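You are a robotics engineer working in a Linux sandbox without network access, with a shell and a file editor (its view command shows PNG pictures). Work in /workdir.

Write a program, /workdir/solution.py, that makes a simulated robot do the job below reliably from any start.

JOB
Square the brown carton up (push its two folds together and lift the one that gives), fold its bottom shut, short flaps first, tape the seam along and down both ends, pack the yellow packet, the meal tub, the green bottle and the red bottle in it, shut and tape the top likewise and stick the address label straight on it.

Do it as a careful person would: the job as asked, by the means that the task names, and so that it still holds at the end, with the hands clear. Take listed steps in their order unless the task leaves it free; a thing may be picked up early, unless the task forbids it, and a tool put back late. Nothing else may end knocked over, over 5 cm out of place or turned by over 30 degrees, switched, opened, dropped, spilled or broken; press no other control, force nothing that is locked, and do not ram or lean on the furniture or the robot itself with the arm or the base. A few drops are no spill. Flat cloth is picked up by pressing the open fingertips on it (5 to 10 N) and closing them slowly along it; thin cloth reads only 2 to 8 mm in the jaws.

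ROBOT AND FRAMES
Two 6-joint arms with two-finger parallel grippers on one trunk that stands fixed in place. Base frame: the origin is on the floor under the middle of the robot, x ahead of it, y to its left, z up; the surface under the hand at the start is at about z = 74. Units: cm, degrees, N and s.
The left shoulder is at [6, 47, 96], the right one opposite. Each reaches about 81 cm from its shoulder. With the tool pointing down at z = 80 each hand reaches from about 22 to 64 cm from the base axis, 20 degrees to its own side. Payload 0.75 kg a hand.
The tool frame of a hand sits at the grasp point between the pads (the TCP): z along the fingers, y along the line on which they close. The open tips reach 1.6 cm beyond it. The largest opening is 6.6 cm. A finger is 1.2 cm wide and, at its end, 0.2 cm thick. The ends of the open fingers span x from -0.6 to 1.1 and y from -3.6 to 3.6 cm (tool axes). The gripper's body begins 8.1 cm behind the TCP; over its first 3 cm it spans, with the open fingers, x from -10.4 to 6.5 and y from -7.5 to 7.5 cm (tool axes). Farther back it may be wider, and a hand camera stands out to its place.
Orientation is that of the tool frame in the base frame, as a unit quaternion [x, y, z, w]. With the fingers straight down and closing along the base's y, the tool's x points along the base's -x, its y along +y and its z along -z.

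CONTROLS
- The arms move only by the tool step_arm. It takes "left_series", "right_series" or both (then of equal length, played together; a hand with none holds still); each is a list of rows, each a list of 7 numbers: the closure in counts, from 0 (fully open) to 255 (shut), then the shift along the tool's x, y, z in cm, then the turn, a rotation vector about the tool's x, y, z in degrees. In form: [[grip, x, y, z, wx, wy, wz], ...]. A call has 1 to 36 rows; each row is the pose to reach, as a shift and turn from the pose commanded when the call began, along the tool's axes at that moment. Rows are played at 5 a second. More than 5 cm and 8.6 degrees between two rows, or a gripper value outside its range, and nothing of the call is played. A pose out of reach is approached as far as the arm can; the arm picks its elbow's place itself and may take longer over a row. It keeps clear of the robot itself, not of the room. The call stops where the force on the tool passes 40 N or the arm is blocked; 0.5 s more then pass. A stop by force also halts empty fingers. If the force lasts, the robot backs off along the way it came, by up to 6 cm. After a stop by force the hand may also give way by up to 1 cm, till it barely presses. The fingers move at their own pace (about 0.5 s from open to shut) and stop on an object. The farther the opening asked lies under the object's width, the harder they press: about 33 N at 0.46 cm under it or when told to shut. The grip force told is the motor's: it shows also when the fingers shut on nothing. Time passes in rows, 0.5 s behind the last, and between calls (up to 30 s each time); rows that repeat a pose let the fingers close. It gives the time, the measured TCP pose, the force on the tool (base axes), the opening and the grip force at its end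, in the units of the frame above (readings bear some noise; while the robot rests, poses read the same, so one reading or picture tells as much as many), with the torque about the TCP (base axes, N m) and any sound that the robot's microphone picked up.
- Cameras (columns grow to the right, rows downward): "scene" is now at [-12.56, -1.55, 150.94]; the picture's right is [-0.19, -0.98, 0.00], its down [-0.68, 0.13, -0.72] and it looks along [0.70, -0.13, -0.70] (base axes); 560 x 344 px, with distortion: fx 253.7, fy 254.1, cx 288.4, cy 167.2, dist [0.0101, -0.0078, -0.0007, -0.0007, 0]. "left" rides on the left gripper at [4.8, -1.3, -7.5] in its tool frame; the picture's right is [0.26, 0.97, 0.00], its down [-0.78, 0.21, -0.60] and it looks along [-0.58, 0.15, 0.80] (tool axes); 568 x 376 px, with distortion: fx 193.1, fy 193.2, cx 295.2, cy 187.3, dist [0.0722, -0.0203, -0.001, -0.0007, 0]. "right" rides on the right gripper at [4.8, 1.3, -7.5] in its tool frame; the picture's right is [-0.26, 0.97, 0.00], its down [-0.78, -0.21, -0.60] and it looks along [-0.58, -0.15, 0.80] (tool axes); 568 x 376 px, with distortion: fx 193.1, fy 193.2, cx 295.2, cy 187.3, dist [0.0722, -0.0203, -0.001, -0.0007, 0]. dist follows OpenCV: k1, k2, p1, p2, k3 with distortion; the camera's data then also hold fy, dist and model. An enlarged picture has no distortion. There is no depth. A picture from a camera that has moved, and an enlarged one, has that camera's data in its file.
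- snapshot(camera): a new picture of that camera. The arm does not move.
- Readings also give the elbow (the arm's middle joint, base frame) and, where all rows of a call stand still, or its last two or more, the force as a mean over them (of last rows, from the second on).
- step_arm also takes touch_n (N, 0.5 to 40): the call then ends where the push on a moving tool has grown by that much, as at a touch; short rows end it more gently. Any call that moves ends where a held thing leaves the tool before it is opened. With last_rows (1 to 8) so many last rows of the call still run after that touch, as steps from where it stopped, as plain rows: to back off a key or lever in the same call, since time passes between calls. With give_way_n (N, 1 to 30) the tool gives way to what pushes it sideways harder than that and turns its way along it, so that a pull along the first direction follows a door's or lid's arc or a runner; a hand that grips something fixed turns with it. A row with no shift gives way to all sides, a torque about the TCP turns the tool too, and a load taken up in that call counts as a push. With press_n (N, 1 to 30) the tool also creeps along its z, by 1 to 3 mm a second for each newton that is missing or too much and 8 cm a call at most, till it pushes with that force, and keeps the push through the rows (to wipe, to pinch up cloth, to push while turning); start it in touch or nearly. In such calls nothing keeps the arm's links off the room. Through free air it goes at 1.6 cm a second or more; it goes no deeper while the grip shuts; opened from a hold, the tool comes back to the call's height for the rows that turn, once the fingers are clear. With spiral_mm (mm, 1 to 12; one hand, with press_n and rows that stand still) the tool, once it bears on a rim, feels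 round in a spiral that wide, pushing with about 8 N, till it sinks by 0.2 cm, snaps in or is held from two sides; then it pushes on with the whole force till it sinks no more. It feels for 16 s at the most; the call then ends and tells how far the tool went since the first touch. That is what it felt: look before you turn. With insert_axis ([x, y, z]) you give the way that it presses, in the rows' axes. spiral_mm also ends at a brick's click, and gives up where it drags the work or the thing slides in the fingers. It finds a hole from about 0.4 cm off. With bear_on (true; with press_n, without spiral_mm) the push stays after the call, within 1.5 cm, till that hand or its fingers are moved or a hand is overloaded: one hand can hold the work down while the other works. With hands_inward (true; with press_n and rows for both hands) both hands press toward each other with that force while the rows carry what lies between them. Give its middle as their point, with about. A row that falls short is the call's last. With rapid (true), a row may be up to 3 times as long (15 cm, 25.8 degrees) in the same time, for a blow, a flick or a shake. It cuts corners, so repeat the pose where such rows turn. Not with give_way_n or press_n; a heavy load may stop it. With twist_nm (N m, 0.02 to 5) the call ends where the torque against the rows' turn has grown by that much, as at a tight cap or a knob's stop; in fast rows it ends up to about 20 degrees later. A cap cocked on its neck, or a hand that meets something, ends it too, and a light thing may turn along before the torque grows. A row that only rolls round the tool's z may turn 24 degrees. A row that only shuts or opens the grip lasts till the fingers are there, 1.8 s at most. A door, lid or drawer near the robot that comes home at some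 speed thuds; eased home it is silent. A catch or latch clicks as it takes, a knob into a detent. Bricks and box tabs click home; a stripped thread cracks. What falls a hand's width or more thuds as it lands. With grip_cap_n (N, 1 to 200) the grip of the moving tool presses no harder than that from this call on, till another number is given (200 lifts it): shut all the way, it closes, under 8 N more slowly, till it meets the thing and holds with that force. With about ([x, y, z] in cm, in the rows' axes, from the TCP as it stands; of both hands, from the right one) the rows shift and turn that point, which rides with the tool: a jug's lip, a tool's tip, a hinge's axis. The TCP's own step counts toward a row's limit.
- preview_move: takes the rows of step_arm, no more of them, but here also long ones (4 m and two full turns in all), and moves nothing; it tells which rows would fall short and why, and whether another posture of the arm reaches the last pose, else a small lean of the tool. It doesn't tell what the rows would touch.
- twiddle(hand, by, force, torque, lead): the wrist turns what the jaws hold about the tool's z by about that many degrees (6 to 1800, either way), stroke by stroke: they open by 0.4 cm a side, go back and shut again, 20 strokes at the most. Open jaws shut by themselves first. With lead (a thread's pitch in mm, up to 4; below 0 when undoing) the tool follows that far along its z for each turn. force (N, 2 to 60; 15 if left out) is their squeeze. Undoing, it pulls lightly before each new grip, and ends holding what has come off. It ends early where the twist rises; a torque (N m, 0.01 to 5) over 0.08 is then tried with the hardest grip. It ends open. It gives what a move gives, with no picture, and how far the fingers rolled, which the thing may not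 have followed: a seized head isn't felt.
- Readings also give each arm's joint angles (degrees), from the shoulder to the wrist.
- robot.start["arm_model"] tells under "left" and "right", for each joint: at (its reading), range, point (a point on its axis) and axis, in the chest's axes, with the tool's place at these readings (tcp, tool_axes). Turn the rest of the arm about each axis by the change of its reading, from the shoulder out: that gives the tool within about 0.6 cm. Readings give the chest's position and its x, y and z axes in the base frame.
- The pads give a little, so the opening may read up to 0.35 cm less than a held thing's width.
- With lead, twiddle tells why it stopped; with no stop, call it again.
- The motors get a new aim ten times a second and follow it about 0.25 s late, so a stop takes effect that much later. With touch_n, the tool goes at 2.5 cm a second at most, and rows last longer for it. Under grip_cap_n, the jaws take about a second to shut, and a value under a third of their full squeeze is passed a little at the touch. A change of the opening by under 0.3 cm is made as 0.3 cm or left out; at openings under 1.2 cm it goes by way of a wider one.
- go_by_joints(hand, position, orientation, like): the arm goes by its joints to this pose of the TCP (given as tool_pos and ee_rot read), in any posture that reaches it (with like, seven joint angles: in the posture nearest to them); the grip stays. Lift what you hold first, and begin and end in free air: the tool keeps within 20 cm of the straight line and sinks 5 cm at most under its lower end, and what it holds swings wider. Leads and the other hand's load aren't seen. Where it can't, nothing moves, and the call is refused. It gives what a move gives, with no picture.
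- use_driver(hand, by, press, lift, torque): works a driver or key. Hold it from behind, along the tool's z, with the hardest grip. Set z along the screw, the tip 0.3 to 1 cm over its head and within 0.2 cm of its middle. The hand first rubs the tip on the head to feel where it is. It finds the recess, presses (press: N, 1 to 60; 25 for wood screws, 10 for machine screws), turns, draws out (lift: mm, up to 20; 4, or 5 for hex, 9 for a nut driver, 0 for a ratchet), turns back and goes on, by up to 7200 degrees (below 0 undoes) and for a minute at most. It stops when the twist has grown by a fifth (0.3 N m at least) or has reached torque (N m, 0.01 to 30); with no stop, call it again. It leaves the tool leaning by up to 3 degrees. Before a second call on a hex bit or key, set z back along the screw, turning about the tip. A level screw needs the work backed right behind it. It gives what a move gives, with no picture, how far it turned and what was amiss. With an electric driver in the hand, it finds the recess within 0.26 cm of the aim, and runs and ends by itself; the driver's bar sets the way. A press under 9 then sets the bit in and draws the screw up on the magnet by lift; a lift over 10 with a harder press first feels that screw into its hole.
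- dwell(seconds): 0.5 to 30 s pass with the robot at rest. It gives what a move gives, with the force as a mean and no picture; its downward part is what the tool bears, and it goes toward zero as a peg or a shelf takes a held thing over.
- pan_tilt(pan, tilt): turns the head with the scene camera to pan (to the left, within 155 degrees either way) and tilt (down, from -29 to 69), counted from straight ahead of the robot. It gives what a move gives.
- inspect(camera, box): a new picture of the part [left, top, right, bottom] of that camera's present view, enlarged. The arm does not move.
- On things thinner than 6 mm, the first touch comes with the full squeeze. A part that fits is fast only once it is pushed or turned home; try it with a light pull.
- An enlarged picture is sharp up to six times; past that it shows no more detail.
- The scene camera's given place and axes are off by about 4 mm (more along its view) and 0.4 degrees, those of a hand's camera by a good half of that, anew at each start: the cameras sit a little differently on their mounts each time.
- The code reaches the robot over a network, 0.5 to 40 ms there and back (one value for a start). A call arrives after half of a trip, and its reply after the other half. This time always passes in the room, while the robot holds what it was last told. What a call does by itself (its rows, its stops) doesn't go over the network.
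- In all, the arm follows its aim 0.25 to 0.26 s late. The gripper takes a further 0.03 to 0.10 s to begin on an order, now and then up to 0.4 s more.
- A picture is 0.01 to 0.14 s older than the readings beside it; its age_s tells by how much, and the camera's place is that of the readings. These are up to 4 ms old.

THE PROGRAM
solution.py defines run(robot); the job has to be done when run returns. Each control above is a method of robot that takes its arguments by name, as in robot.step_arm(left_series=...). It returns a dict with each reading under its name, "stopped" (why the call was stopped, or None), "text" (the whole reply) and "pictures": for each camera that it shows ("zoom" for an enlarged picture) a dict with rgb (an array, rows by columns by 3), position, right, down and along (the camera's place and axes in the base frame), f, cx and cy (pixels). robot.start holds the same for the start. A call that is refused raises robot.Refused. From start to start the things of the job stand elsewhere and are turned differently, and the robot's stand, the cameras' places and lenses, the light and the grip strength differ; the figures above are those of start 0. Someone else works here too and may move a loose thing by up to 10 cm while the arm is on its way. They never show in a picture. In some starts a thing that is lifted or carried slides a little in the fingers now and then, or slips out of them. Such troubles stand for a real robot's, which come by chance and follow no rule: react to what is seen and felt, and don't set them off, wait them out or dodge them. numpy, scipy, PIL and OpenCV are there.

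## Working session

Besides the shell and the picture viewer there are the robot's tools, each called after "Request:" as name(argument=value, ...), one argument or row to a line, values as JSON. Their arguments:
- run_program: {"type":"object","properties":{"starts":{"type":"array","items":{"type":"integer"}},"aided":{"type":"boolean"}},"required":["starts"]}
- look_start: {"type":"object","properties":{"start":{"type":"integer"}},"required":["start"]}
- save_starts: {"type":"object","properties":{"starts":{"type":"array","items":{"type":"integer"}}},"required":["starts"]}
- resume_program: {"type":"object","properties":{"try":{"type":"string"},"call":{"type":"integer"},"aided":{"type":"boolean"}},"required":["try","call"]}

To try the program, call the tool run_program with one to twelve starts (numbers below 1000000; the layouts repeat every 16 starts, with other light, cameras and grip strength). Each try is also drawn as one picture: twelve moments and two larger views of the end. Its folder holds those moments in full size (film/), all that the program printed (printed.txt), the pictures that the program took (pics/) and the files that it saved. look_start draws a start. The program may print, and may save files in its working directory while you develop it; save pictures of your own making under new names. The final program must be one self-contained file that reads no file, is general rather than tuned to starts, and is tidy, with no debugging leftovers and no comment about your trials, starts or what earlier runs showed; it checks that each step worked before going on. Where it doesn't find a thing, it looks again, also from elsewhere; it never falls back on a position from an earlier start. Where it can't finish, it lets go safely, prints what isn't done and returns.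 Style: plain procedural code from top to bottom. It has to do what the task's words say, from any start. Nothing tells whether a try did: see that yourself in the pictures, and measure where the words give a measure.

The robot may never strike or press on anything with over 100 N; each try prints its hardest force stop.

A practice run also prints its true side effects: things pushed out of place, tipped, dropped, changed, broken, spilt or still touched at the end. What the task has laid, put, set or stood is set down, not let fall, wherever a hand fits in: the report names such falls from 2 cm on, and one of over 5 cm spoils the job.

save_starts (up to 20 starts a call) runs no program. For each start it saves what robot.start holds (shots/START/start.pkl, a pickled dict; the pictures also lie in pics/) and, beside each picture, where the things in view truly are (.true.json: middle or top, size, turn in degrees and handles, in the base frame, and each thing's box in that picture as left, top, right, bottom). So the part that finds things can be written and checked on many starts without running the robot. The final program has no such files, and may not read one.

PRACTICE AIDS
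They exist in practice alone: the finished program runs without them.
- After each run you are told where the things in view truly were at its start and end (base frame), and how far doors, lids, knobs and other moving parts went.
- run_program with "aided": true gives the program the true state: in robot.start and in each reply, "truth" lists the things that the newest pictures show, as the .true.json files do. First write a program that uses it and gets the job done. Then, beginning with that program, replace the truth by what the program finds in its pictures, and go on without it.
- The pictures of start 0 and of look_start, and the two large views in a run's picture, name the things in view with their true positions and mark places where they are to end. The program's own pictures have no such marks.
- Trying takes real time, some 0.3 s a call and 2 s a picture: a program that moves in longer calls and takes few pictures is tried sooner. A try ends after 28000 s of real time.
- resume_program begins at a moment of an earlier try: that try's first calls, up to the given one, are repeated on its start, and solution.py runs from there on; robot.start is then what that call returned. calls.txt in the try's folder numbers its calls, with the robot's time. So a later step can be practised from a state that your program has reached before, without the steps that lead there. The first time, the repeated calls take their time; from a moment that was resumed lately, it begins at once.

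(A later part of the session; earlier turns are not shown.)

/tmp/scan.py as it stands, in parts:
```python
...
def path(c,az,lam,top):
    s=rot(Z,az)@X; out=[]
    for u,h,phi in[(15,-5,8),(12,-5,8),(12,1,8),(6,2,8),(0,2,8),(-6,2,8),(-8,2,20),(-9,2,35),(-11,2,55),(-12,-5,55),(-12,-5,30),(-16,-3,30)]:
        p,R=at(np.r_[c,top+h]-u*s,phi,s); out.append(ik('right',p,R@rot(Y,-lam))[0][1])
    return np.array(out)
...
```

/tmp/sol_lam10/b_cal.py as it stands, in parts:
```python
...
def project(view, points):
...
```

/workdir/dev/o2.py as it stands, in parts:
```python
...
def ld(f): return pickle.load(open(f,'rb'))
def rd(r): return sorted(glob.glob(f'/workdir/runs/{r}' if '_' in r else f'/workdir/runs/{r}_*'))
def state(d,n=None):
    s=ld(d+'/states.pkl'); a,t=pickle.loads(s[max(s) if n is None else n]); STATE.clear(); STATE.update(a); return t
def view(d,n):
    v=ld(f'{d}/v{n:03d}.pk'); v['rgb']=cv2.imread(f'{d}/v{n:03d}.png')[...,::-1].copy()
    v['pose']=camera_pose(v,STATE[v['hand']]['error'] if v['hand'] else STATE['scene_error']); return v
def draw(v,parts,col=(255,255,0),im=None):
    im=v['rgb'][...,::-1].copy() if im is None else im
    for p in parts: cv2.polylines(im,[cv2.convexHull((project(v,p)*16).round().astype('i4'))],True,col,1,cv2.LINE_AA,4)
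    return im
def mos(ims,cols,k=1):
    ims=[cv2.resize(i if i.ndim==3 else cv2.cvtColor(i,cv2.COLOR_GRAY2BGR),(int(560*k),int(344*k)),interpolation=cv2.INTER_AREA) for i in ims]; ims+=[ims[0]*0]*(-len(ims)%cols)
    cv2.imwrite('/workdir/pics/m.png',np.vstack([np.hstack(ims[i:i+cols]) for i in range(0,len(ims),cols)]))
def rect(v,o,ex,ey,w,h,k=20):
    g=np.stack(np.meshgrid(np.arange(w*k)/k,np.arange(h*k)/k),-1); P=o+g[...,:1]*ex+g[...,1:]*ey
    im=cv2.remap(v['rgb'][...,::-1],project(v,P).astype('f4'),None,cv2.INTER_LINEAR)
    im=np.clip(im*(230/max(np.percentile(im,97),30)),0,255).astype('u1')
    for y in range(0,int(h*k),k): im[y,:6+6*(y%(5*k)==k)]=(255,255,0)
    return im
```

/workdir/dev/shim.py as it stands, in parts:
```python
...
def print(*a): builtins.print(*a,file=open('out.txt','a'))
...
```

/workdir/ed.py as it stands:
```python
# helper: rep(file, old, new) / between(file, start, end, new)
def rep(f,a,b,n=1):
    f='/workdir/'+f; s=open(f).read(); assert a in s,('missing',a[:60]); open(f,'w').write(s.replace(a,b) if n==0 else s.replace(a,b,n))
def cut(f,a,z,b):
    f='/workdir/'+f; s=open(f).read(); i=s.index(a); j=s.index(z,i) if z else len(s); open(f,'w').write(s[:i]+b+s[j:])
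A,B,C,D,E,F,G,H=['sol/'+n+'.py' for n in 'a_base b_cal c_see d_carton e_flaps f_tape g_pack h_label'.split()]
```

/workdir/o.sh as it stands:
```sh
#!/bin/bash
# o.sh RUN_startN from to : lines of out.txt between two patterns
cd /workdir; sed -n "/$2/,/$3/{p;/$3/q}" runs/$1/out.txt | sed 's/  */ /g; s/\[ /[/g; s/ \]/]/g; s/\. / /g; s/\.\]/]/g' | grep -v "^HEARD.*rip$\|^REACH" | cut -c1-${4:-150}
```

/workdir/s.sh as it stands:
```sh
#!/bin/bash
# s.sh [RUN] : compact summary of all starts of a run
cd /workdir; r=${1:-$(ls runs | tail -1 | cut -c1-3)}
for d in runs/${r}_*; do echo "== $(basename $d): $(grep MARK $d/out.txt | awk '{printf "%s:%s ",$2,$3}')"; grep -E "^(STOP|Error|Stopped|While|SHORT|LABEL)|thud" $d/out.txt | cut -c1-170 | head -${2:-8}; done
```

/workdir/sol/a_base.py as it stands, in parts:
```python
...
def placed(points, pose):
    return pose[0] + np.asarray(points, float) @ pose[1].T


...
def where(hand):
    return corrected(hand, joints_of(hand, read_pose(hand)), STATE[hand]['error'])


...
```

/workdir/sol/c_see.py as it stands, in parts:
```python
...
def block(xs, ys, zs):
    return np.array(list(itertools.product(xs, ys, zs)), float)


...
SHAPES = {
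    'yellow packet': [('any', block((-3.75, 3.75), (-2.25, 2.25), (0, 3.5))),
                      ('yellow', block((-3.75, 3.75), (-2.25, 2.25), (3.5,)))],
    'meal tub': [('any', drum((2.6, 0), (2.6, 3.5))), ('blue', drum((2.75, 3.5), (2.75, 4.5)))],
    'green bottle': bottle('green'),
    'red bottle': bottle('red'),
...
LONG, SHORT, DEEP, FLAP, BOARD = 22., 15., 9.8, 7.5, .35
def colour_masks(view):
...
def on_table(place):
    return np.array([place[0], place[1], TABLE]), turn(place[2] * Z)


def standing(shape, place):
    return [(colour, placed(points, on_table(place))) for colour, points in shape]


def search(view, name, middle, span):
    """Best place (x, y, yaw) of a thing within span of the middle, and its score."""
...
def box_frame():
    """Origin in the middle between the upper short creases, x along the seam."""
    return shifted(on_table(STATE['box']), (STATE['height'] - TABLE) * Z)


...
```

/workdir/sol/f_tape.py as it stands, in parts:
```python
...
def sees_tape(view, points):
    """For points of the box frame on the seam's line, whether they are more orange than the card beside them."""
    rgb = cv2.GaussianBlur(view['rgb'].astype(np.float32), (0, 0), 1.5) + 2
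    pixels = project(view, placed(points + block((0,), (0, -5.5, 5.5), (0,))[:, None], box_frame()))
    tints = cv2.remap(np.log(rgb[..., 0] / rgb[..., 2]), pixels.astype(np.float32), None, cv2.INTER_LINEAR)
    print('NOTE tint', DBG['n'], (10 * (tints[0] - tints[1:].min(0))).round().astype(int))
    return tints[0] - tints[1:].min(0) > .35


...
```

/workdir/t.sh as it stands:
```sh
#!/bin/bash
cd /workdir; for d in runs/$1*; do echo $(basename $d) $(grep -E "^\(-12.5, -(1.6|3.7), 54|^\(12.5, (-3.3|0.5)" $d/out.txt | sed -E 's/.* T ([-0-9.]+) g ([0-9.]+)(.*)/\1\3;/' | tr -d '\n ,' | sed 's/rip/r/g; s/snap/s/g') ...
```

Request:
run_program(
  starts=[16,17,18,19,22,25,29,30],
  aided=true,
)

```text
start 16: the program ran to its end; ended at 934 s after 502 calls; force stops 0; side effects: none; picture: runs/080_start16/film.png
truly, at the start (base frame, cm): yellow packet middle [48.5, 30.7, 75.7], turned -106.0 degrees; brown carton inside top [42.3, -4.9, 81.8], turned -105.0 degrees; meal tub middle [40.2, 18.0, 76.2], turned 96.0 degrees; green bottle middle [47.9, 21.9, 78.2], turned -126.0 degrees; red bottle middle [52.5, 12.1, 78.2], turned -118.0 degrees; address label middle [61.9, 21.0, 81.5], turned -93.0 degrees; brown carton front bottom flap middle [38.1, -3.8, 74.2], turned to 0.0 degrees (shut 90.0, open 0.0); brown carton left bottom flap middle [39.4, -0.5, 74.8], turned to 0.0 degrees (shut 90.0, open 0.0); brown carton back bottom flap middle [34.1, -18.2, 75.1], turned to 0.0 degrees (shut 90.0, open 0.0); brown carton left wall middle [47.8, -2.8, 74.8], turned to 2.0 degrees (shut 90.0, open 0.0); brown carton back wall middle [42.9, -20.6, 75.1], turned to 178.0 degrees (shut 90.0, open 0.0); brown carton left top flap middle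 [56.2, -5.1, 74.8], turned to 0.0 degrees (shut 90.0, open 0.0); brown carton front top flap middle [55.7, -8.6, 74.2], turned to 0.0 degrees (shut 90.0, open 0.0); brown carton back top flap middle [51.7, -23.1, 75.1], turned to 0.0 degrees (shut 90.0, open 0.0)
truly, at the end (base frame, cm): brown carton middle [43.4, -1.0, 79.5], turned -8.0 degrees; address label middle [61.9, 21.0, 81.5], turned -93.0 degrees; red tape gun middle [52.1, -46.0, 76.9], turned -10.0 degrees
truly, parts that move: brown carton front bottom flap turns from 90 (shut) to 0 (open) degrees: 0 at the start, 0 to 90.3 on the way, 90 at the end; brown carton left bottom flap turns from 90 (shut) to 0 (open) degrees: 0 at the start, 0 to 93.2 on the way, 89.7 at the end; brown carton back bottom flap turns from 90 (shut) to 0 (open) degrees: 0 at the start, -0.7 to 90.3 on the way, 90 at the end; brown carton left wall turns from 90 (shut) to 0 (open) degrees: 2 at the start, 2 to 135 on the way, 89.1 at the end; brown carton back wall turns from 90 (shut) to 0 (open) degrees: 178 at the start, 45 to 178 on the way, 90.9 at the end; brown carton left top flap turns from 90 (shut) to 0 (open) degrees: 0 at the start, -1.5 to 98 on the way, 90 at the end; brown carton front top flap turns from 90 (shut) to 0 (open) degrees: 0 at the start, -1.6 to 90.3 on the way, 90.3 at the end; brown carton back top flap turns from 90 (shut) to 0 (open) degrees: 0 at the start, -40.3 to 90.3 on the way, 90.2 at the end

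start 17: the program ran to its end; ended at 919 s after 491 calls; force stops 0; side effects: none; picture: runs/080_start17/film.png
truly, at the start (base frame, cm): brown carton middle [47.8, -8.0, 74.2], turned -87.0 degrees; yellow packet middle [52.6, 28.2, 75.7], turned -81.0 degrees; brown carton inside top [43.1, -8.2, 81.8], turned -87.0 degrees; meal tub middle [41.2, 14.1, 76.2], turned 123.0 degrees; green bottle middle [49.2, 15.5, 78.2], turned 88.0 degrees; red bottle middle [35.2, 24.2, 78.2], turned 130.0 degrees; address label middle [62.9, 14.4, 81.5], turned -88.0 degrees; brown carton left bottom flap middle [38.9, -4.8, 74.8], turned to 0.0 degrees (shut 90.0, open 0.0); brown carton front bottom flap middle [38.7, -8.4, 74.2], turned to 0.0 degrees (shut 90.0, open 0.0); brown carton left wall middle [47.7, -4.5, 74.8], turned to 2.0 degrees (shut 90.0, open 0.0); brown carton back bottom flap middle [39.4, -23.3, 75.1], turned to 0.0 degrees (shut 90.0, open 0.0); brown carton back wall middle [48.5, -22.9, 75.1], turned to 178.0 degrees (shut 90.0, open 0.0); brown carton left top flap middle [56.4, -4.1, 74.8], turned to 0.0 degrees (shut 90.0, open 0.0); brown carton front top flap middle [56.9, -7.6, 74.2], turned to 0.0 degrees (shut 90.0, open 0.0); label feeder middle [65.5, 14.5, 77.7], turned -88.0 degrees; brown carton back top flap middle [57.6, -22.5, 75.1], turned to 0.0 degrees (shut 90.0, open 0.0)
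truly, at the end (base frame, cm): brown carton middle [43.7, -0.4, 79.5], turned -8.0 degrees; address label middle [43.2, -4.6, 85.0], turned -98.0 degrees; red tape gun middle [57.8, -42.0, 76.9], turned 29.0 degrees
truly, parts that move: brown carton left bottom flap turns from 90 (shut) to 0 (open) degrees: 0 at the start, 0 to 90.8 on the way, 89.7 at the end; brown carton front bottom flap turns from 90 (shut) to 0 (open) degrees: 0 at the start, 0 to 90.3 on the way, 90 at the end; brown carton left wall turns from 90 (shut) to 0 (open) degrees: 2 at the start, 2 to 135 on the way, 89.1 at the end; brown carton back bottom flap turns from 90 (shut) to 0 (open) degrees: 0 at the start, 0 to 90.4 on the way, 90 at the end; brown carton back wall turns from 90 (shut) to 0 (open) degrees: 178 at the start, 45 to 178 on the way, 90.9 at the end; brown carton left top flap turns from 90 (shut) to 0 (open) degrees: 0 at the start, 0 to 99.7 on the way, 89.9 at the end; brown carton front top flap turns from 90 (shut) to 0 (open) degrees: 0 at the start, -1.1 to 90.3 on the way, 90.2 at the end; brown carton back top flap turns from 90 (shut) to 0 (open) degrees: 0 at the start, -38.9 to 90.4 on the way, 90 at the end

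start 18: the program ran to its end; ended at 658 s after 353 calls; force stops 0; side effects: none; picture: runs/080_start18/film.png
truly, at the start (base frame, cm): brown carton middle [44.0, -4.8, 74.2], turned -109.0 degrees; yellow packet middle [46.3, 28.6, 75.7], turned 92.0 degrees; brown carton inside top [39.5, -3.3, 81.8], turned -109.0 degrees; meal tub middle [31.9, 29.2, 76.2], turned 69.0 degrees; green bottle middle [36.5, 14.7, 78.2], turned 112.0 degrees; red bottle middle [27.8, 19.0, 78.2], turned -103.0 degrees; address label middle [58.8, 17.8, 81.5], turned -101.0 degrees; brown carton left bottom flap middle [36.8, 1.4, 74.8], turned to 0.0 degrees (shut 90.0, open 0.0); brown carton front bottom flap middle [35.3, -1.8, 74.2], turned to 0.0 degrees (shut 90.0, open 0.0); label feeder middle [61.4, 17.3, 77.7], turned -101.0 degrees; brown carton back bottom flap middle [30.4, -16.0, 75.1], turned to 0.0 degrees (shut 90.0, open 0.0); brown carton left wall middle [45.1, -1.5, 74.8], turned to 2.0 degrees (shut 90.0, open 0.0); brown carton back wall middle [39.1, -19.0, 75.1], turned to 178.0 degrees (shut 90.0, open 0.0); brown carton left top flap middle [53.4, -4.3, 74.8], turned to 0.0 degrees (shut 90.0, open 0.0); brown carton front top flap middle [52.6, -7.8, 74.2], turned to 0.0 degrees (shut 90.0, open 0.0); brown carton back top flap middle [47.7, -22.0, 75.1], turned to 0.0 degrees (shut 90.0, open 0.0)
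truly, at the end (base frame, cm): brown carton middle [44.7, -1.8, 86.9], turned 175.0 degrees; yellow packet middle [46.3, 28.6, 75.7], turned 92.0 degrees; brown carton inside top [44.0, -9.5, 91.6], turned 175.0 degrees; meal tub middle [31.9, 29.2, 76.2], turned 69.0 degrees; green bottle middle [36.5, 14.7, 78.2], turned 112.0 degrees; red bottle middle [27.8, 19.0, 78.2], turned -103.0 degrees; address label middle [58.8, 17.8, 81.5], turned -101.0 degrees; red tape gun middle [48.4, -43.2, 76.9], turned 6.0 degrees; brown carton back wall middle [43.0, -17.1, 86.9], turned to 91.1 degrees (shut 90.0, open 0.0); brown carton back bottom flap middle [43.4, -13.3, 92.2], turned to 90.2 degrees (shut 90.0, open 0.0)
truly, parts that move: brown carton left bottom flap turns from 90 (shut) to 0 (open) degrees: 0 at the start, 0 to 90 on the way, 89.9 at the end; brown carton front bottom flap turns from 90 (shut) to 0 (open) degrees: 0 at the start, 0 to 90.3 on the way, 90.2 at the end; brown carton back bottom flap turns from 90 (shut) to 0 (open) degrees: 0 at the start, 0 to 90.3 on the way, 90.2 at the end; brown carton left wall turns from 90 (shut) to 0 (open) degrees: 2 at the start, 2 to 135 on the way, 88.9 at the end; brown carton back wall turns from 90 (shut) to 0 (open) degrees: 178 at the start, 45 to 178 on the way, 91.1 at the end; brown carton left top flap turns from 90 (shut) to 0 (open) degrees: 0 at the start, 0 to 0 on the way, -0 at the end; brown carton front top flap turns from 90 (shut) to 0 (open) degrees: 0 at the start, -0.6 to 2.6 on the way, 2.1 at the end; brown carton back top flap turns from 90 (shut) to 0 (open) degrees: 0 at the start, 0 to 6.9 on the way, 0.5 at the end

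start 19: the program ran to its end; ended at 361 s after 189 calls; force stops 0; side effects: none; picture: runs/080_start19/film.png
truly, at the start (base frame, cm): yellow packet middle [53.3, 27.4, 75.7], turned -5.0 degrees; brown carton inside top [45.8, -6.3, 81.8], turned -87.0 degrees; meal tub middle [52.8, 11.9, 76.2], turned 99.0 degrees; green bottle middle [40.0, 13.7, 78.2], turned 116.0 degrees; red bottle middle [43.4, 24.5, 78.2], turned -146.0 degrees; address label middle [64.2, 14.5, 81.5], turned -112.0 degrees; brown carton front bottom flap middle [41.4, -6.5, 74.2], turned to 0.0 degrees (shut 90.0, open 0.0); brown carton left bottom flap middle [41.6, -3.0, 74.8], turned to 0.0 degrees (shut 90.0, open 0.0); brown carton back bottom flap middle [42.2, -21.5, 75.1], turned to 0.0 degrees (shut 90.0, open 0.0); brown carton left wall middle [50.3, -2.5, 74.8], turned to 2.0 degrees (shut 90.0, open 0.0); brown carton back wall middle [51.3, -21.0, 75.1], turned to 178.0 degrees (shut 90.0, open 0.0); brown carton left top flap middle [59.0, -2.0, 74.8], turned to 0.0 degrees (shut 90.0, open 0.0); brown carton front top flap middle [59.6, -5.5, 74.2], turned to 0.0 degrees (shut 90.0, open 0.0); brown carton back top flap middle [60.5, -20.5, 75.1], turned to 0.0 degrees (shut 90.0, open 0.0); label feeder middle [66.6, 13.6, 77.7], turned -112.0 degrees
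truly, at the end (base frame, cm): yellow packet middle [53.3, 27.4, 75.7], turned -5.0 degrees; brown carton inside top [42.6, -12.8, 91.6], turned 174.0 degrees; meal tub middle [52.8, 11.9, 76.2], turned 99.0 degrees; green bottle middle [40.0, 13.7, 78.2], turned 116.0 degrees; red bottle middle [43.4, 24.5, 78.2], turned -146.0 degrees; address label middle [64.2, 14.5, 81.5], turned -112.0 degrees; brown carton back bottom flap middle [41.0, -20.9, 96.0], turned to -7.4 degrees (shut 90.0, open 0.0); brown carton back wall middle [41.1, -20.4, 86.9], turned to 92.7 degrees (shut 90.0, open 0.0); red tape gun middle [54.2, -40.1, 76.9], turned 19.0 degrees; brown carton right bottom flap middle [34.7, -12.1, 93.1], turned to 70.2 degrees (shut 90.0, open 0.0); brown carton back top flap middle [41.1, -20.3, 77.8], turned to 1.6 degrees (shut 90.0, open 0.0)
truly, parts that move: brown carton front bottom flap turns from 90 (shut) to 0 (open) degrees: 0 at the start, 0 to 47.5 on the way, 15.3 at the end; brown carton left bottom flap turns from 90 (shut) to 0 (open) degrees: 0 at the start, 0 to 122.1 on the way, 106.2 at the end; brown carton back bottom flap turns from 90 (shut) to 0 (open) degrees: 0 at the start, -38 to 0 on the way, -7.4 at the end; brown carton left wall turns from 90 (shut) to 0 (open) degrees: 2 at the start, 2 to 135 on the way, 87.3 at the end; brown carton back wall turns from 90 (shut) to 0 (open) degrees: 178 at the start, 45 to 178 on the way, 92.7 at the end; brown carton left top flap turns from 90 (shut) to 0 (open) degrees: 0 at the start, 0 to 2.9 on the way, 1.4 at the end; brown carton front top flap turns from 90 (shut) to 0 (open) degrees: 0 at the start, 0 to 2.9 on the way, 0.3 at the end; brown carton back top flap turns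 from 90 (shut) to 0 (open) degrees: 0 at the start, -4.1 to 14.7 on the way, 1.6 at the end

start 22: the program ran to its end; ended at 608 s after 329 calls; force stops 6, the hardest at 45 N; side effects: none; picture: runs/080_start22/film.png
truly, at the start (base frame, cm): brown carton middle [50.0, -4.0, 74.2], turned -90.0 degrees; yellow packet middle [54.6, 31.7, 75.7], turned 180.0 degrees; brown carton inside top [45.3, -4.0, 81.8], turned -90.0 degrees; meal tub middle [49.8, 24.4, 76.2], turned 177.0 degrees; green bottle middle [33.6, 21.8, 78.2], turned -9.0 degrees; red bottle middle [49.0, 13.8, 78.2], turned 50.0 degrees; address label middle [61.0, 17.0, 81.5], turned -90.0 degrees; brown carton left bottom flap middle [41.3, -0.5, 74.8], turned to 0.0 degrees (shut 90.0, open 0.0); brown carton front bottom flap middle [40.9, -4.0, 74.2], turned to 0.0 degrees (shut 90.0, open 0.0); brown carton back bottom flap middle [40.9, -19.0, 75.1], turned to 0.0 degrees (shut 90.0, open 0.0); brown carton left wall middle [50.0, -0.5, 74.8], turned to 2.0 degrees (shut 90.0, open 0.0); label feeder middle [63.6, 17.0, 77.7], turned -90.0 degrees; brown carton back wall middle [50.0, -19.0, 75.1], turned to 178.0 degrees (shut 90.0, open 0.0); brown carton left top flap middle [58.7, -0.5, 74.8], turned to 0.0 degrees (shut 90.0, open 0.0); brown carton front top flap middle [59.1, -4.0, 74.2], turned to 0.0 degrees (shut 90.0, open 0.0); brown carton back top flap middle [59.1, -19.0, 75.1], turned to 0.0 degrees (shut 90.0, open 0.0)
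truly, at the end (base frame, cm): brown carton middle [37.5, 3.3, 79.5], turned 0.0 degrees; yellow packet middle [61.7, 27.1, 75.7], turned -178.0 degrees; meal tub middle [49.8, 24.4, 76.2], turned 177.0 degrees; green bottle middle [33.6, 21.8, 78.2], turned -9.0 degrees; red bottle middle [49.0, 13.8, 78.2], turned 50.0 degrees; address label middle [61.0, 17.0, 81.5], turned -90.0 degrees; red tape gun middle [51.3, -42.4, 76.9], turned 10.0 degrees; brown carton back top flap middle [38.0, -14.6, 87.7], turned to -39.8 degrees (shut 90.0, open 0.0)
truly, parts that move: brown carton left bottom flap turns from 90 (shut) to 0 (open) degrees: 0 at the start, 0 to 106.8 on the way, 89.7 at the end; brown carton front bottom flap turns from 90 (shut) to 0 (open) degrees: 0 at the start, 0 to 90.2 on the way, 90 at the end; brown carton back bottom flap turns from 90 (shut) to 0 (open) degrees: 0 at the start, -0.4 to 90.3 on the way, 90 at the end; brown carton left wall turns from 90 (shut) to 0 (open) degrees: 2 at the start, 2 to 135 on the way, 87.5 at the end; brown carton back wall turns from 90 (shut) to 0 (open) degrees: 178 at the start, 45 to 178 on the way, 92.5 at the end; brown carton left top flap turns from 90 (shut) to 0 (open) degrees: 0 at the start, 0 to 0 on the way, -0 at the end; brown carton front top flap turns from 90 (shut) to 0 (open) degrees: 0 at the start, -1.3 to 4.2 on the way, 0.2 at the end; brown carton back top flap turns from 90 (shut) to 0 (open) degrees: 0 at the start, -39.9 to 3.3 on the way, -39.8 at the end

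start 25: the program ran to its end; ended at 658 s after 355 calls; force stops 0; side effects: none; picture: runs/080_start25/film.png
truly, at the start (base frame, cm): yellow packet middle [49.4, 27.8, 75.7], turned 153.0 degrees; brown carton inside top [37.8, -6.5, 81.8], turned -91.0 degrees; meal tub middle [37.8, 10.5, 76.2], turned 93.0 degrees; green bottle middle [32.1, 19.9, 78.2], turned -101.0 degrees; red bottle middle [33.6, 29.4, 78.2], turned -154.0 degrees; address label middle [46.9, 15.3, 81.5], turned -85.0 degrees; brown carton left bottom flap middle [33.9, -2.9, 74.8], turned to 0.0 degrees (shut 90.0, open 0.0); brown carton front bottom flap middle [33.4, -6.4, 74.2], turned to 0.0 degrees (shut 90.0, open 0.0); brown carton left wall middle [42.6, -3.1, 74.8], turned to 2.0 degrees (shut 90.0, open 0.0); brown carton back bottom flap middle [33.0, -21.4, 75.1], turned to 0.0 degrees (shut 90.0, open 0.0); brown carton back wall middle [42.2, -21.6, 75.1], turned to 178.0 degrees (shut 90.0, open 0.0); brown carton left top flap middle [51.4, -3.3, 74.8], turned to 0.0 degrees (shut 90.0, open 0.0); brown carton front top flap middle [51.7, -6.8, 74.2], turned to 0.0 degrees (shut 90.0, open 0.0); brown carton back top flap middle [51.3, -21.8, 75.1], turned to 0.0 degrees (shut 90.0, open 0.0); label feeder middle [49.5, 15.5, 77.7], turned -85.0 degrees; carton leaflet middle [73.5, -1.5, 87.3], turned -91.0 degrees
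truly, at the end (base frame, cm): brown carton middle [44.0, -1.1, 86.9], turned 175.0 degrees; yellow packet middle [49.4, 27.8, 75.7], turned 153.0 degrees; brown carton inside top [43.3, -8.8, 91.6], turned 175.0 degrees; meal tub middle [37.8, 10.5, 76.2], turned 93.0 degrees; green bottle middle [32.1, 19.9, 78.2], turned -101.0 degrees; red bottle middle [33.6, 29.4, 78.2], turned -154.0 degrees; address label middle [46.9, 15.3, 81.5], turned -85.0 degrees; red tape gun middle [53.7, -42.1, 76.9], turned 36.0 degrees; brown carton back wall middle [42.0, -16.4, 86.9], turned to 92.5 degrees (shut 90.0, open 0.0); brown carton back bottom flap middle [42.3, -12.6, 92.2], turned to 90.2 degrees (shut 90.0, open 0.0)
truly, parts that move: brown carton left bottom flap turns from 90 (shut) to 0 (open) degrees: 0 at the start, 0 to 90.5 on the way, 90 at the end; brown carton front bottom flap turns from 90 (shut) to 0 (open) degrees: 0 at the start, 0 to 90.3 on the way, 90.3 at the end; brown carton left wall turns from 90 (shut) to 0 (open) degrees: 2 at the start, 2 to 135 on the way, 87.5 at the end; brown carton back bottom flap turns from 90 (shut) to 0 (open) degrees: 0 at the start, 0 to 90.3 on the way, 90.2 at the end; brown carton back wall turns from 90 (shut) to 0 (open) degrees: 178 at the start, 45 to 178 on the way, 92.5 at the end; brown carton left top flap turns from 90 (shut) to 0 (open) degrees: 0 at the start, 0 to 0 on the way, -0 at the end; brown carton front top flap turns from 90 (shut) to 0 (open) degrees: 0 at the start, -2.1 to 5.3 on the way, 1.9 at the end; brown carton back top flap turns from 90 (shut) to 0 (open) degrees: 0 at the start, 0 to 5.5 on the way, 1.1 at the end

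start 29: the program ran to its end; ended at 517 s after 275 calls; force stops 0; side effects: none; picture: runs/080_start29/film.png
truly, at the start (base frame, cm): brown carton middle [42.6, -5.6, 74.2], turned -82.0 degrees; yellow packet middle [64.5, 26.9, 75.7], turned 161.0 degrees; brown carton inside top [38.0, -6.3, 81.8], turned -82.0 degrees; meal tub middle [37.5, 11.3, 76.2], turned 160.0 degrees; green bottle middle [39.0, 22.0, 78.2], turned 0.0 degrees; red bottle middle [39.4, 29.5, 78.2], turned -41.0 degrees; address label middle [51.6, 14.9, 81.5], turned -91.0 degrees; label feeder middle [54.2, 14.8, 77.7], turned -91.0 degrees; brown carton left bottom flap middle [33.5, -3.4, 74.8], turned to 0.0 degrees (shut 90.0, open 0.0); brown carton front bottom flap middle [33.6, -6.9, 74.2], turned to 0.0 degrees (shut 90.0, open 0.0); brown carton left wall middle [42.1, -2.1, 74.8], turned to 2.0 degrees (shut 90.0, open 0.0); brown carton back bottom flap middle [35.8, -21.8, 75.1], turned to 0.0 degrees (shut 90.0, open 0.0); brown carton back wall middle [44.8, -20.4, 75.1], turned to 178.0 degrees (shut 90.0, open 0.0); brown carton left top flap middle [50.8, -0.9, 74.8], turned to 0.0 degrees (shut 90.0, open 0.0); brown carton front top flap middle [51.7, -4.3, 74.2], turned to 0.0 degrees (shut 90.0, open 0.0); brown carton back top flap middle [53.8, -19.1, 75.1], turned to 0.0 degrees (shut 90.0, open 0.0)
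truly, at the end (base frame, cm): brown carton middle [30.1, 0.4, 86.9], turned 176.0 degrees; yellow packet middle [64.5, 26.9, 75.7], turned 161.0 degrees; brown carton inside top [29.5, -7.3, 91.6], turned 176.0 degrees; meal tub middle [37.5, 11.3, 76.2], turned 160.0 degrees; green bottle middle [39.0, 22.0, 78.2], turned 0.0 degrees; red bottle middle [39.4, 29.5, 78.2], turned -41.0 degrees; address label middle [51.6, 14.9, 81.5], turned -91.0 degrees; red tape gun middle [52.1, -38.4, 76.9], turned 21.0 degrees; brown carton back wall middle [28.7, -15.0, 86.9], turned to 91.0 degrees (shut 90.0, open 0.0); brown carton back bottom flap middle [29.0, -11.1, 92.2], turned to 90.3 degrees (shut 90.0, open 0.0)
truly, parts that move: brown carton left bottom flap turns from 90 (shut) to 0 (open) degrees: 0 at the start, 0 to 90.3 on the way, 90 at the end; brown carton front bottom flap turns from 90 (shut) to 0 (open) degrees: 0 at the start, 0 to 90.3 on the way, 90.2 at the end; brown carton left wall turns from 90 (shut) to 0 (open) degrees: 2 at the start, 2 to 135 on the way, 89 at the end; brown carton back bottom flap turns from 90 (shut) to 0 (open) degrees: 0 at the start, 0 to 90.3 on the way, 90.3 at the end; brown carton back wall turns from 90 (shut) to 0 (open) degrees: 178 at the start, 45 to 178 on the way, 91 at the end; brown carton left top flap turns from 90 (shut) to 0 (open) degrees: 0 at the start, 0 to 0 on the way, 0 at the end; brown carton front top flap turns from 90 (shut) to 0 (open) degrees: 0 at the start, -1 to 4.4 on the way, -0.1 at the end; brown carton back top flap turns from 90 (shut) to 0 (open) degrees: 0 at the start, 0 to 3.7 on the way, 1.3 at the end

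start 30: the program ran to its end; ended at 581 s after 312 calls; force stops 0; side effects: none; picture: runs/080_start30/film.png
truly, at the start (base frame, cm): yellow packet middle [51.1, 12.9, 75.7], turned -40.0 degrees; brown carton inside top [45.3, -4.0, 81.8], turned -90.0 degrees; meal tub middle [34.1, 16.1, 76.2], turned -94.0 degrees; green bottle middle [50.1, 21.9, 78.2], turned 104.0 degrees; red bottle middle [42.2, 32.7, 78.2], turned -29.0 degrees; address label middle [61.0, 17.0, 81.5], turned -90.0 degrees; brown carton back bottom flap middle [40.9, -19.0, 75.1], turned to 0.0 degrees (shut 90.0, open 0.0); brown carton front bottom flap middle [40.9, -4.0, 74.2], turned to 0.0 degrees (shut 90.0, open 0.0); brown carton left bottom flap middle [41.3, -0.5, 74.8], turned to 0.0 degrees (shut 90.0, open 0.0); brown carton back wall middle [50.0, -19.0, 75.1], turned to 178.0 degrees (shut 90.0, open 0.0); brown carton left wall middle [50.0, -0.5, 74.8], turned to 2.0 degrees (shut 90.0, open 0.0); brown carton back top flap middle [59.1, -19.0, 75.1], turned to 0.0 degrees (shut 90.0, open 0.0); brown carton front top flap middle [59.1, -4.0, 74.2], turned to 0.0 degrees (shut 90.0, open 0.0); brown carton left top flap middle [58.7, -0.5, 74.8], turned to 0.0 degrees (shut 90.0, open 0.0); red tape gun middle [51.4, -42.1, 76.9], turned 10.0 degrees; label feeder middle [63.6, 17.0, 77.7], turned -90.0 degrees
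truly, at the end (base frame, cm): brown carton middle [37.7, 2.9, 79.5], turned -1.0 degrees; yellow packet middle [51.1, 12.9, 75.7], turned -40.0 degrees; meal tub middle [34.1, 16.1, 76.2], turned -94.0 degrees; green bottle middle [50.1, 21.9, 78.2], turned 104.0 degrees; red bottle middle [42.2, 32.7, 78.2], turned -29.0 degrees; address label middle [61.0, 17.0, 81.5], turned -90.0 degrees; red tape gun middle [51.2, -42.7, 76.9], turned 10.0 degrees; brown carton back top flap middle [37.7, -14.9, 87.8], turned to -39.4 degrees (shut 90.0, open 0.0)
truly, parts that move: brown carton back bottom flap turns from 90 (shut) to 0 (open) degrees: 0 at the start, 0 to 90.3 on the way, 90 at the end; brown carton front bottom flap turns from 90 (shut) to 0 (open) degrees: 0 at the start, 0 to 90.3 on the way, 90.1 at the end; brown carton left bottom flap turns from 90 (shut) to 0 (open) degrees: 0 at the start, 0 to 97.7 on the way, 89.8 at the end; brown carton back wall turns from 90 (shut) to 0 (open) degrees: 178 at the start, 45 to 178 on the way, 90.8 at the end; brown carton left wall turns from 90 (shut) to 0 (open) degrees: 2 at the start, 2 to 135 on the way, 89.2 at the end; brown carton back top flap turns from 90 (shut) to 0 (open) degrees: 0 at the start, -40.4 to 2.5 on the way, -39.4 at the end; brown carton front top flap turns from 90 (shut) to 0 (open) degrees: 0 at the start, -1 to 1.8 on the way, 1.3 at the end; brown carton left top flap turns from 90 (shut) to 0 (open) degrees: 0 at the start, 0 to 0 on the way, 0 at the end
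```

```bash
cd /workdir; ./s.sh 080 4 | sed -E 's/calibrate:[0-9]+ slide_gun:[0-9]+ //'; ./t.sh 080
```

```text
== 080_start16: square:116 erect_carton:128 creased:147 shut:187 gun:198 taped:234 seal:239 turn_over:253 spread:269 packed:353 pack:367 creased:386 shut:426 gun:437 taped:473 seal:478 FAILED:496 
Stopped: the label could not be approached. Not done: sticking the label on.
== 080_start17: square:98 erect_carton:110 creased:130 shut:170 gun:181 taped:217 seal:222 turn_over:236 spread:253 packed:335 pack:350 creased:370 shut:410 gun:422 taped:458 seal:463 stick_label:491 
LABEL [-0.   3.5  0. ] 0 0
== 080_start18: square:97 erect_carton:109 creased:129 shut:169 gun:180 taped:216 gun:235 taped:271 gun:290 taped:326 FAILED:331 
Stopped: the tape does not cover the seam. Not done: shutting and taping the bottom, turning the carton over, packing, shutting and taping the top, sticking the label on.
== 080_start19: square:96 erect_carton:107 creased:127 FAILED:163 
Stopped: the left flap does not go down. Not done: shutting and taping the bottom, turning the carton over, packing, shutting and taping the top, sticking the label on.
== 080_start22: square:97 erect_carton:109 creased:129 shut:169 gun:181 taped:217 seal:222 turn_over:236 spread:252 FAILED:308 
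STOP 275 ['pack:1446', 'pick:1396', 'send_rows:221'] row 5 (left hand): the force on the tool passed its limit at 40 N (the readings
STOP 276 ['pack:1446', 'pick:1396', 'send_rows:221'] row 3 (left hand): the force on the tool passed its limit at 40 N (the readings
STOP 289 ['pack:1446', 'pick:1396', 'send_rows:221'] row 5 (left hand): the force on the tool passed its limit at 40 N (the readings
STOP 290 ['pack:1446', 'pick:1396', 'send_rows:221'] row 3 (left hand): the force on the tool passed its limit at 40 N (the readings
== 080_start25: square:96 erect_carton:108 creased:128 shut:168 gun:180 taped:216 gun:236 taped:272 gun:292 taped:328 FAILED:333 
Stopped: the tape does not cover the seam. Not done: shutting and taping the bottom, turning the carton over, packing, shutting and taping the top, sticking the label on.
== 080_start29: square:97 erect_carton:109 creased:129 shut:169 gun:180 taped:223 gun:242 FAILED:258 
Stopped: the tape gun is caught at the far edge. Not done: shutting and taping the bottom, turning the carton over, packing, shutting and taping the top, sticking the lab
== 080_start30: square:96 erect_carton:108 creased:127 shut:167 gun:179 taped:215 seal:220 turn_over:234 spread:251 FAILED:290 
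Stopped: the yellow packet could not be approached. Not done: packing, shutting and taping the top, sticking the label on.
080_start16 -0.83r;-0.6rr;0.89r;1.0;1.05r;-0.91r;-0.84rr;0.97r;1.05;1.1r; 11 14 4 10 14 4
080_start17 -0.98r;-1.03rr;0.99r;1.14;1.22r;-0.87r;-0.9rr;1.05r;1.13;1.13r; 11 14 4 10 14 6
080_start18 -0.77r;-0.7r;0.86;0.92r;0.91r;-0.78r;-0.79rr;0.88;0.98r;0.98r;-0.81r;-0.73r;0.95;1.11r;1.13; 11 13 3 11 13 3 11 13 3
080_start19
080_start22 -1.08r;-1.0rr;1.0r;1.12;1.12r; 11 14 5
080_start25 -1.02r;-0.8rr;1.02r;1.08;1.12r;-1.0r;-0.9rr;0.99r;1.14;1.17r;-0.96r;-0.94rr;1.0r;1.07;1.09r; 11 13 2 11 13 2 11 13 2
080_start29 -0.8;-0.64;-0.82r;-0.75r;0.83;1.01;1.08sr;-0.7;-0.66;-0.83;-0.72r; 11 0 3
080_start30 -1.01r;-0.78rr;0.99r;1.14;1.16r; 11 13 4
```

```bash
cd /workdir && for s in 16 18 25 29; do grep "NOTE tint" runs/080_start$s/out.txt | sed -n 3p; done; python3 - <<'P'
exec(open('dev/o2.py').read())
ims=[]
for s in 16,18,25,29:
    d=rd(f'080_start{s}')[0]
    n=int([l for l in open(d+'/out.txt') if 'NOTE tint' in l][2].split()[2])
    state(d,n); v=view(d,n); im=v['rgb'][...,::-1].copy()
    im=np.clip(im*1.6,0,255).astype('u1')
    P=project(v,placed(block((LONG/2+BOARD,),(0,-5.5,5.5),(-1.5,-2.5,-3.5)),box_frame()))
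    for p in P: cv2.circle(im,tuple(int(x) for x in p),2,(255,255,0),-1)
    ims.append(im)
mos(ims,2,.9)
P
```

```text
NOTE tint 237 [6 6 4]
NOTE tint 219 [3 3 3]
NOTE tint 219 [2 2 2]
NOTE tint 226 [3 4 4]
```

View /workdir/pics/m.png

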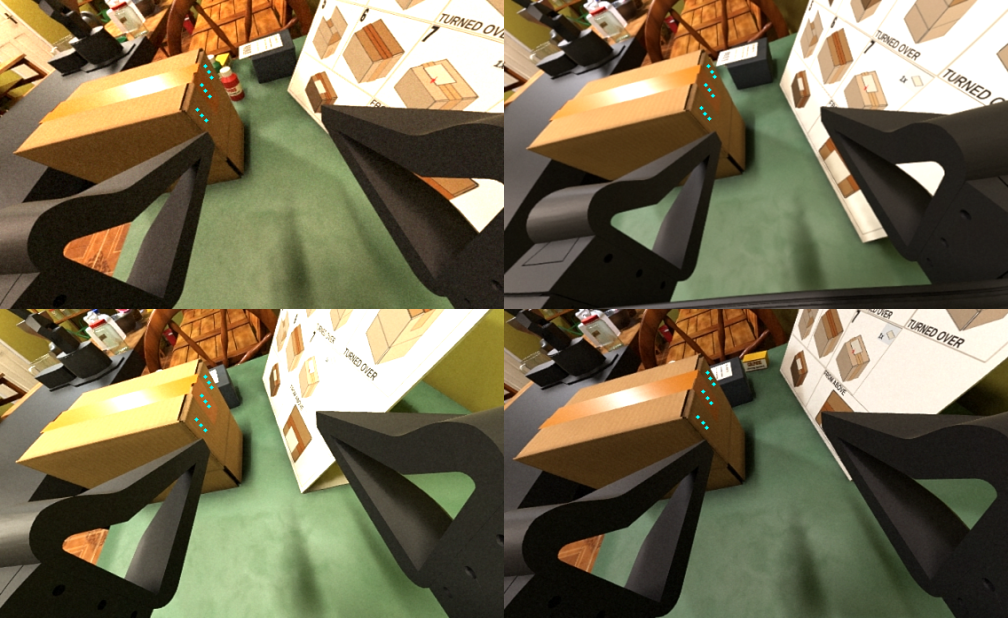

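```bash
cd /workdir && python3 - <<'P'
exec(open('dev/o2.py').read())
ims=[]
for s in 16,17,18,22,25,29,30:
    d=rd(f'080_start{s}')[0]
    n=int([l for l in open(d+'/out.txt') if 'NOTE tint' in l][2].split()[2])
    state(d,n); v=view(d,n); c,C=box_frame()
    ims.append(rect(v,placed([11.35,-9,1],(c,C)),C[:,1],-Z,18,11,14))
    rgb = cv2.GaussianBlur(v['rgb'].astype(np.float32), (0, 0), 1.5) + 2
    px=project(v,placed(block((11.35,),(0,),(-1.5,-2.5,-3.5,-7.5))+block((0,),(0,-5,5),(0,))[:,None],(c,C))).astype('f4')
    t=cv2.remap(np.log(rgb[...,0]/rgb[...,1]),px,None,1); print(s,(t[0]-t[1:].mean(0)).round(2),C.T@(v['pose'][0]-c))
ims.append(ims[0]*0)
cv2.imwrite('pics/m.png',np.vstack([np.hstack(ims[:4]),np.hstack(ims[4:])]))
P
```

```text
16 [0.22 0.21 0.19 0.02] [ 20.91 -22.93  10.28]
17 [ 0.22  0.25  0.26 -0.  ] [ 21.53 -22.76  10.56]
18 [ 0.18  0.19  0.18 -0.  ] [ 21.43 -23.84  11.11]
22 [ 0.22  0.23  0.24 -0.01] [ 21.41 -23.16  10.17]
25 [0.16 0.16 0.17 0.  ] [ 21.37 -23.19  10.53]
29 [0.18 0.19 0.2  0.01] [ 21.27 -22.77  10.36]
30 [0.22 0.24 0.24 0.01] [ 21.49 -23.59  10.44]
```

View /workdir/pics/m.png

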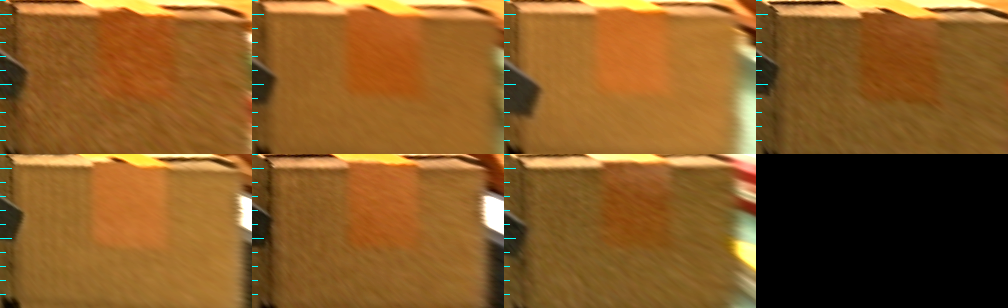

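```bash
cd /workdir && python3 - <<'P'
exec(open('ed.py').read())
rep(F,"np.log(rgb[..., 0] / rgb[..., 2]), pixels","np.log(rgb) @ np.float32([3, -2, -1]), pixels")
rep(F,"return tints[0] - tints[1:].min(0) > .35","return tints[0] - tints[1:].min(0) > .3")
P
cat sol/h_label.py; ./o.sh 080_start22 "MARK spread" "Stopped" 110| grep -v STOP; python3 - <<'P'
exec(open('/workdir/dev/o2.py').read())
import os
ims=[]
for s,name,rng in (16,'label',range(478,488)),(30,'yellow packet',range(252,258)),(22,'yellow packet',range(253,259)):
    d=rd(f'080_start{s}')[0]
    for n in rng:
      if os.path.exists(f'{d}/v{n:03d}.pk'):
        T=state(d,n); v=view(d,n); t=T[{'label':'address label'}.get(name,name)]
        p,sc=search(v,name,t['centre'][:2],(13,13))
        print(s,n,v['hand'],p,round(sc,2),t['centre'],t['yaw'])
        if v['hand'] : ims.append(draw(v,[q for _,q in standing(SHAPES[name],p)]))
mos(ims,3,.62)
P
```

```text
# ---------------------------------------------------------------- the label

LABEL_SPOT = np.array([0, 3.3, .6])     # in the box frame
LABEL_GRIP = -4.3                       # where the fingertips hold it, from its middle
FLAT_LABEL = (-5.7, 0), (5.7, 0)        # side views, as (along, up)
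HANGING_LABEL = (-5.7, .2), (-2, -.7), (1.5, -2.3), (4.6, -4.2)


def on_label(label, along, up, pitch):
    """The left hand's pose for the label's near end; label is the pose of its middle when flat."""
    return tip_at(placed([LABEL_GRIP + along, 0, up], label), label[1] @ turn(pitch * Y) @ frame(X, x=Y))


def peel_label():
    """Pinches the end of the label that stands over the feeder's bar and peels the label off."""
    def on_feeder(place, *grip_pose):
        return on_label(raised(on_table(place), 7.5), *grip_pose)

    place = hover('left', 'label', lambda place: on_feeder(place, -3, 6, 40) + (OPEN,))
    move(2, wait=1, left=[on_feeder(place, -5, 3, 25) + (3,), on_feeder(place, -4, 0, 18)])
    for _ in range(2):
        settle('left')
    move(1, wait=1, left=on_feeder(place, 0, 0, 18))
    settle('left')
    grip(left=0)
    move(.6, 3, left=[on_feeder(place, 1.2, 3.5, 30), on_feeder(place, 3, 7.5, 30), on_feeder(place, 3, 13, 10)])


def see_label(label, profile):
    """The label's shift along and across and its turn from the given pose, or None if it is not there.

    The profile gives points (along, up) of its side view.
    """
    def model(numbers):
        points = np.array([[along, side, up * numbers[3]] for along, up in profile for side in (-3.8, 3.8)])
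        return [('white', placed(points @ turn(numbers[2] * Z).T + [*numbers[:2], 0], label))]

    numbers, score = fit([zoom(label[0], 15)], model, [0, 0, 0, 1], [1, 1, 5, .1], 10)
    print('NOTE label', numbers, score)
    return numbers[:3] if score > .25 else None


def lay_label(held):
    """Lays the held label on the carton, far end first, and presses it down from end to end."""
    def dabs(*alongs):
        return [on_box(LABEL_SPOT + [along, side, up], lean(0, -25, x=-Y))
                for along in alongs for side in (-2.2, 2.2) for up in (1.2, .3, -.4, -.4, -.4, 1.2)]

    move(.5, 3, left=[on_label(held, 1, 4.3, 10), on_label(held, .4, 2.6, 11)])
    correct('left')
    move(.5, 3, left=on_label(held, .1, .7, 22))
    travel('right', raised(dabs(3.9)[0], 2) + (2,), TABLE + 20)
    settle('right')
    move(1.7, right=dabs(3.9, 2.8)[:-1])
    sh('dab')
    move(wait=2, left=on_label(held, .1, 1.4, 22) + (1.5,))
    move(.7, left=[on_label(held, -2, 1.4, 22), on_label(held, -5, 2, 22), on_label(held, -8, 6, 22)])
    withdraw('left')
    move(1.7, right=dabs(2.8)[-1:] + dabs(-.6, -1.7, -3, -4.1))
    withdraw('right')


def stick_label():
    spot = placed(LABEL_SPOT, box_frame()), box_frame()[1]
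    for _ in range(3):
        peel_label()
        move(2.5, wait=1, left=[on_label(spot, 1, 11, 10), on_label(spot, 1, 6.5, 10)])
        settle('left')
        off = see_label((placed([1, 0, 6.5], spot), spot[1]), HANGING_LABEL)
        if off is not None:
            break
        withdraw('left')
    require(off is not None, 'the label could not be picked up')
    axes = spot[1] @ turn(-off[2] * Z)
    lay_label((spot[0] - axes[:, 1] * off[1], axes))
    see_box([90] * 4)
    off = see_label((placed(LABEL_SPOT, box_frame()), box_frame()[1]), FLAT_LABEL)
    e=DBG['truth'].get('address label'); e and print('LABEL', (turn(-tbox()[0][2]*Z)@(e['centre']-np.r_[tbox()[0][:2],85])).round(1), round(wrap(e['yaw']-tbox()[0][2],90)),e['tilt'])
    require(off is not None and abs(off[2]) < 6, 'the label is not straight on the carton')


MARK spread 252 502.8
hover 257 yellow packet [54.6 31.8 0.7] err [0 0.1] 1
yellow packet clear 1.5 [-15 62 46 -6 92 165]
pick 261 l [55 31.6 77.6] e[0.3 -0.1 0.9] F[2 -1 2] g6.43
hover 271 yellow packet [61.1 27.1 2.2] err [-0.6 -0] 0
yellow packet clear -1.6 [-23 49 73 14 40 -34]
pick 276 l [62.5 28.2 80.2] e[0 0 0] F[-4 2 0] g6.39
hover 285 yellow packet [61 27.1 1.6] err [-0.7 -0] 0
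yellow packet clear -1.6 [-23 49 73 13 39 -33]
pick 290 l [62.4 28.3 80.3] e[0 0 0] F[-3 2 0] g6.6
hover 299 yellow packet [60.7 27.1 2.5] err [-1 -0] 1
yellow packet clear -1.6 [-23 48 74 14 39 -35]
pick 304 l [62.1 28.1 80.5] e[0 0 0] F[-2 3 0] g6.14
Stopped: the yellow packet could not be packed Not done: packing, shutting and taping the top, sticking the la
16 479 None [ 62.48  21.02 -14.42] 0.37 [61.9, 21.0, 81.5] -93.0
16 480 None [62.03 20.85 -2.73] 0.8 [61.9, 21.0, 81.5] -93.0
16 482 left [69.79  5.95 -6.65] 0.32 [61.9, 21.0, 81.5] -93.0
16 484 left [70.5   9.58 17.48] 0.27 [61.9, 21.0, 81.5] -93.0
16 486 left [67.65 22.64 32.46] 0.79 [61.9, 21.0, 81.5] -93.0
30 252 None [ 50.23  13.45 142.85] 0.36 [51.1, 12.9, 75.7] -40.0
30 253 None [ 50.23  13.45 142.85] 0.36 [51.1, 12.9, 75.7] -40.0
30 254 None [ 50.37  13.21 140.47] 0.62 [51.1, 12.9, 75.7] -40.0
30 256 left [ 49.68  13.95 140.26] 0.04 [51.1, 12.9, 75.7] -40.0
22 253 None [ 53.61  31.54 185.13] 0.57 [54.6, 31.7, 75.7] 180.0
22 254 None [53.72 31.5   4.23] 0.58 [54.6, 31.7, 75.7] 180.0
22 255 None [54.18 31.75  0.06] 0.63 [54.6, 31.7, 75.7] 180.0
22 257 left [54.61 31.9   0.22] 0.71 [54.6, 31.7, 75.7] 180.0
```

View /workdir/pics/m.png

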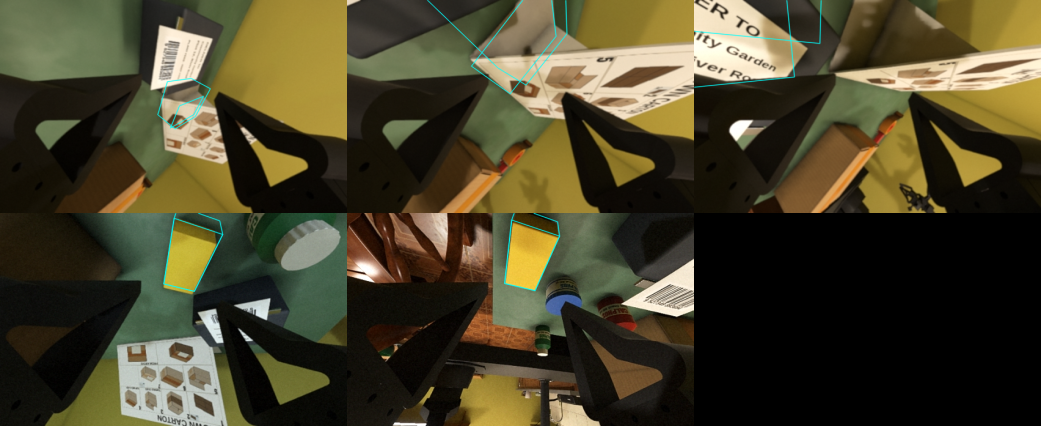

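```bash
cd /workdir && cat > dev/an5.py <<'P'
exec(open('/workdir/dev/o2.py').read())
import os
def stats(v,pts):
    m=np.zeros(v['rgb'].shape[:2],'u1'); cv2.fillConvexPoly(m,cv2.convexHull(project(v,pts).round().astype('i4')),1)
    rgb = cv2.GaussianBlur(v['rgb'].astype(np.float32), (0, 0), .8) + 2
    f=np.dstack([np.log(rgb[...,0]/rgb[...,1]),np.log(rgb[...,2]/rgb[...,1]),rgb.max(2)/100])
    return np.median(f[m>0],0) if m.sum()>20 else None, np.median(f[colour_masks(v)['table']],0)
seen=set()
for d in sorted(glob.glob('/workdir/runs/0[78]*'))[::-1]:
    s=d.split('start')[1]
    if not os.path.exists(d+'/log.pkl'): continue
    for n,name,kw,rep,fr in ld(d+'/log.pkl'):
        if name=='snapshot' and kw.get('camera')=='left' and any('pick' in f for f in fr) and s not in seen:
            T=state(d,n); v=view(d,n); t=T['yellow packet']
            a,b=stats(v,placed(block((-2,2),(-.7,.7),(3.5,)),on_table([*t['centre'][:2],t['yaw']])))
            print(s,a,b); seen.add(s)
P
python3 dev/an5.py; python3 - <<'P'
exec(open('/workdir/dev/o2.py').read())
d=rd('080_start22')[0]
for n in range(255,263):
    T=state(d,n); print(n,T['yellow packet']['centre'],T['yellow packet']['n'],where('left')[0])
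P
```

```text
30 [ 0.1  -1.2   1.99] [-0.3  -0.26  0.71]
22 [ 0.19 -1.16  2.42] [-0.13 -0.29  1.02]
17 [ 0.22 -1.37  1.94] [-0.16 -0.38  0.85]
16 [ 0.16 -1.31  2.57] [-0.12 -0.36  1.28]
12 [ 0.19 -1.16  2.33] [-0.16 -0.3   1.09]
7 [ 0.19 -1.22  2.25] [-0.18 -0.31  0.97]
15 [ 0.17 -1.16  2.1 ] [-0.21 -0.28  1.15]
11 [ 0.21 -1.24  1.79] [-0.14 -0.28  0.91]
8 [ 0.17 -1.28  2.07] [-0.21 -0.36  0.88]
4 [ 0.08 -1.14  2.56] [-0.14 -0.3   1.27]
5 [ 0.21 -1.2   2.06] [-0.17 -0.3   0.79]
255 [54.6, 31.7, 75.7] 255 [ 30.03  53.51 103.19]
256 [54.6, 31.7, 75.7] 256 [55.83 31.54 85.7 ]
257 [54.6, 31.7, 75.7] 257 [55.83 31.54 85.7 ]
258 [61.7, 27.1, 75.7] 258 [54.29 31.61 79.21]
259 [61.7, 27.1, 75.7] 259 [54.53 31.59 80.04]
260 [61.7, 27.1, 75.7] 260 [54.51 31.69 80.14]
261 [61.7, 27.1, 75.7] 261 [54.96 31.62 77.57]
262 [61.7, 27.1, 75.7] 262 [54.44 31.76 76.46]
```

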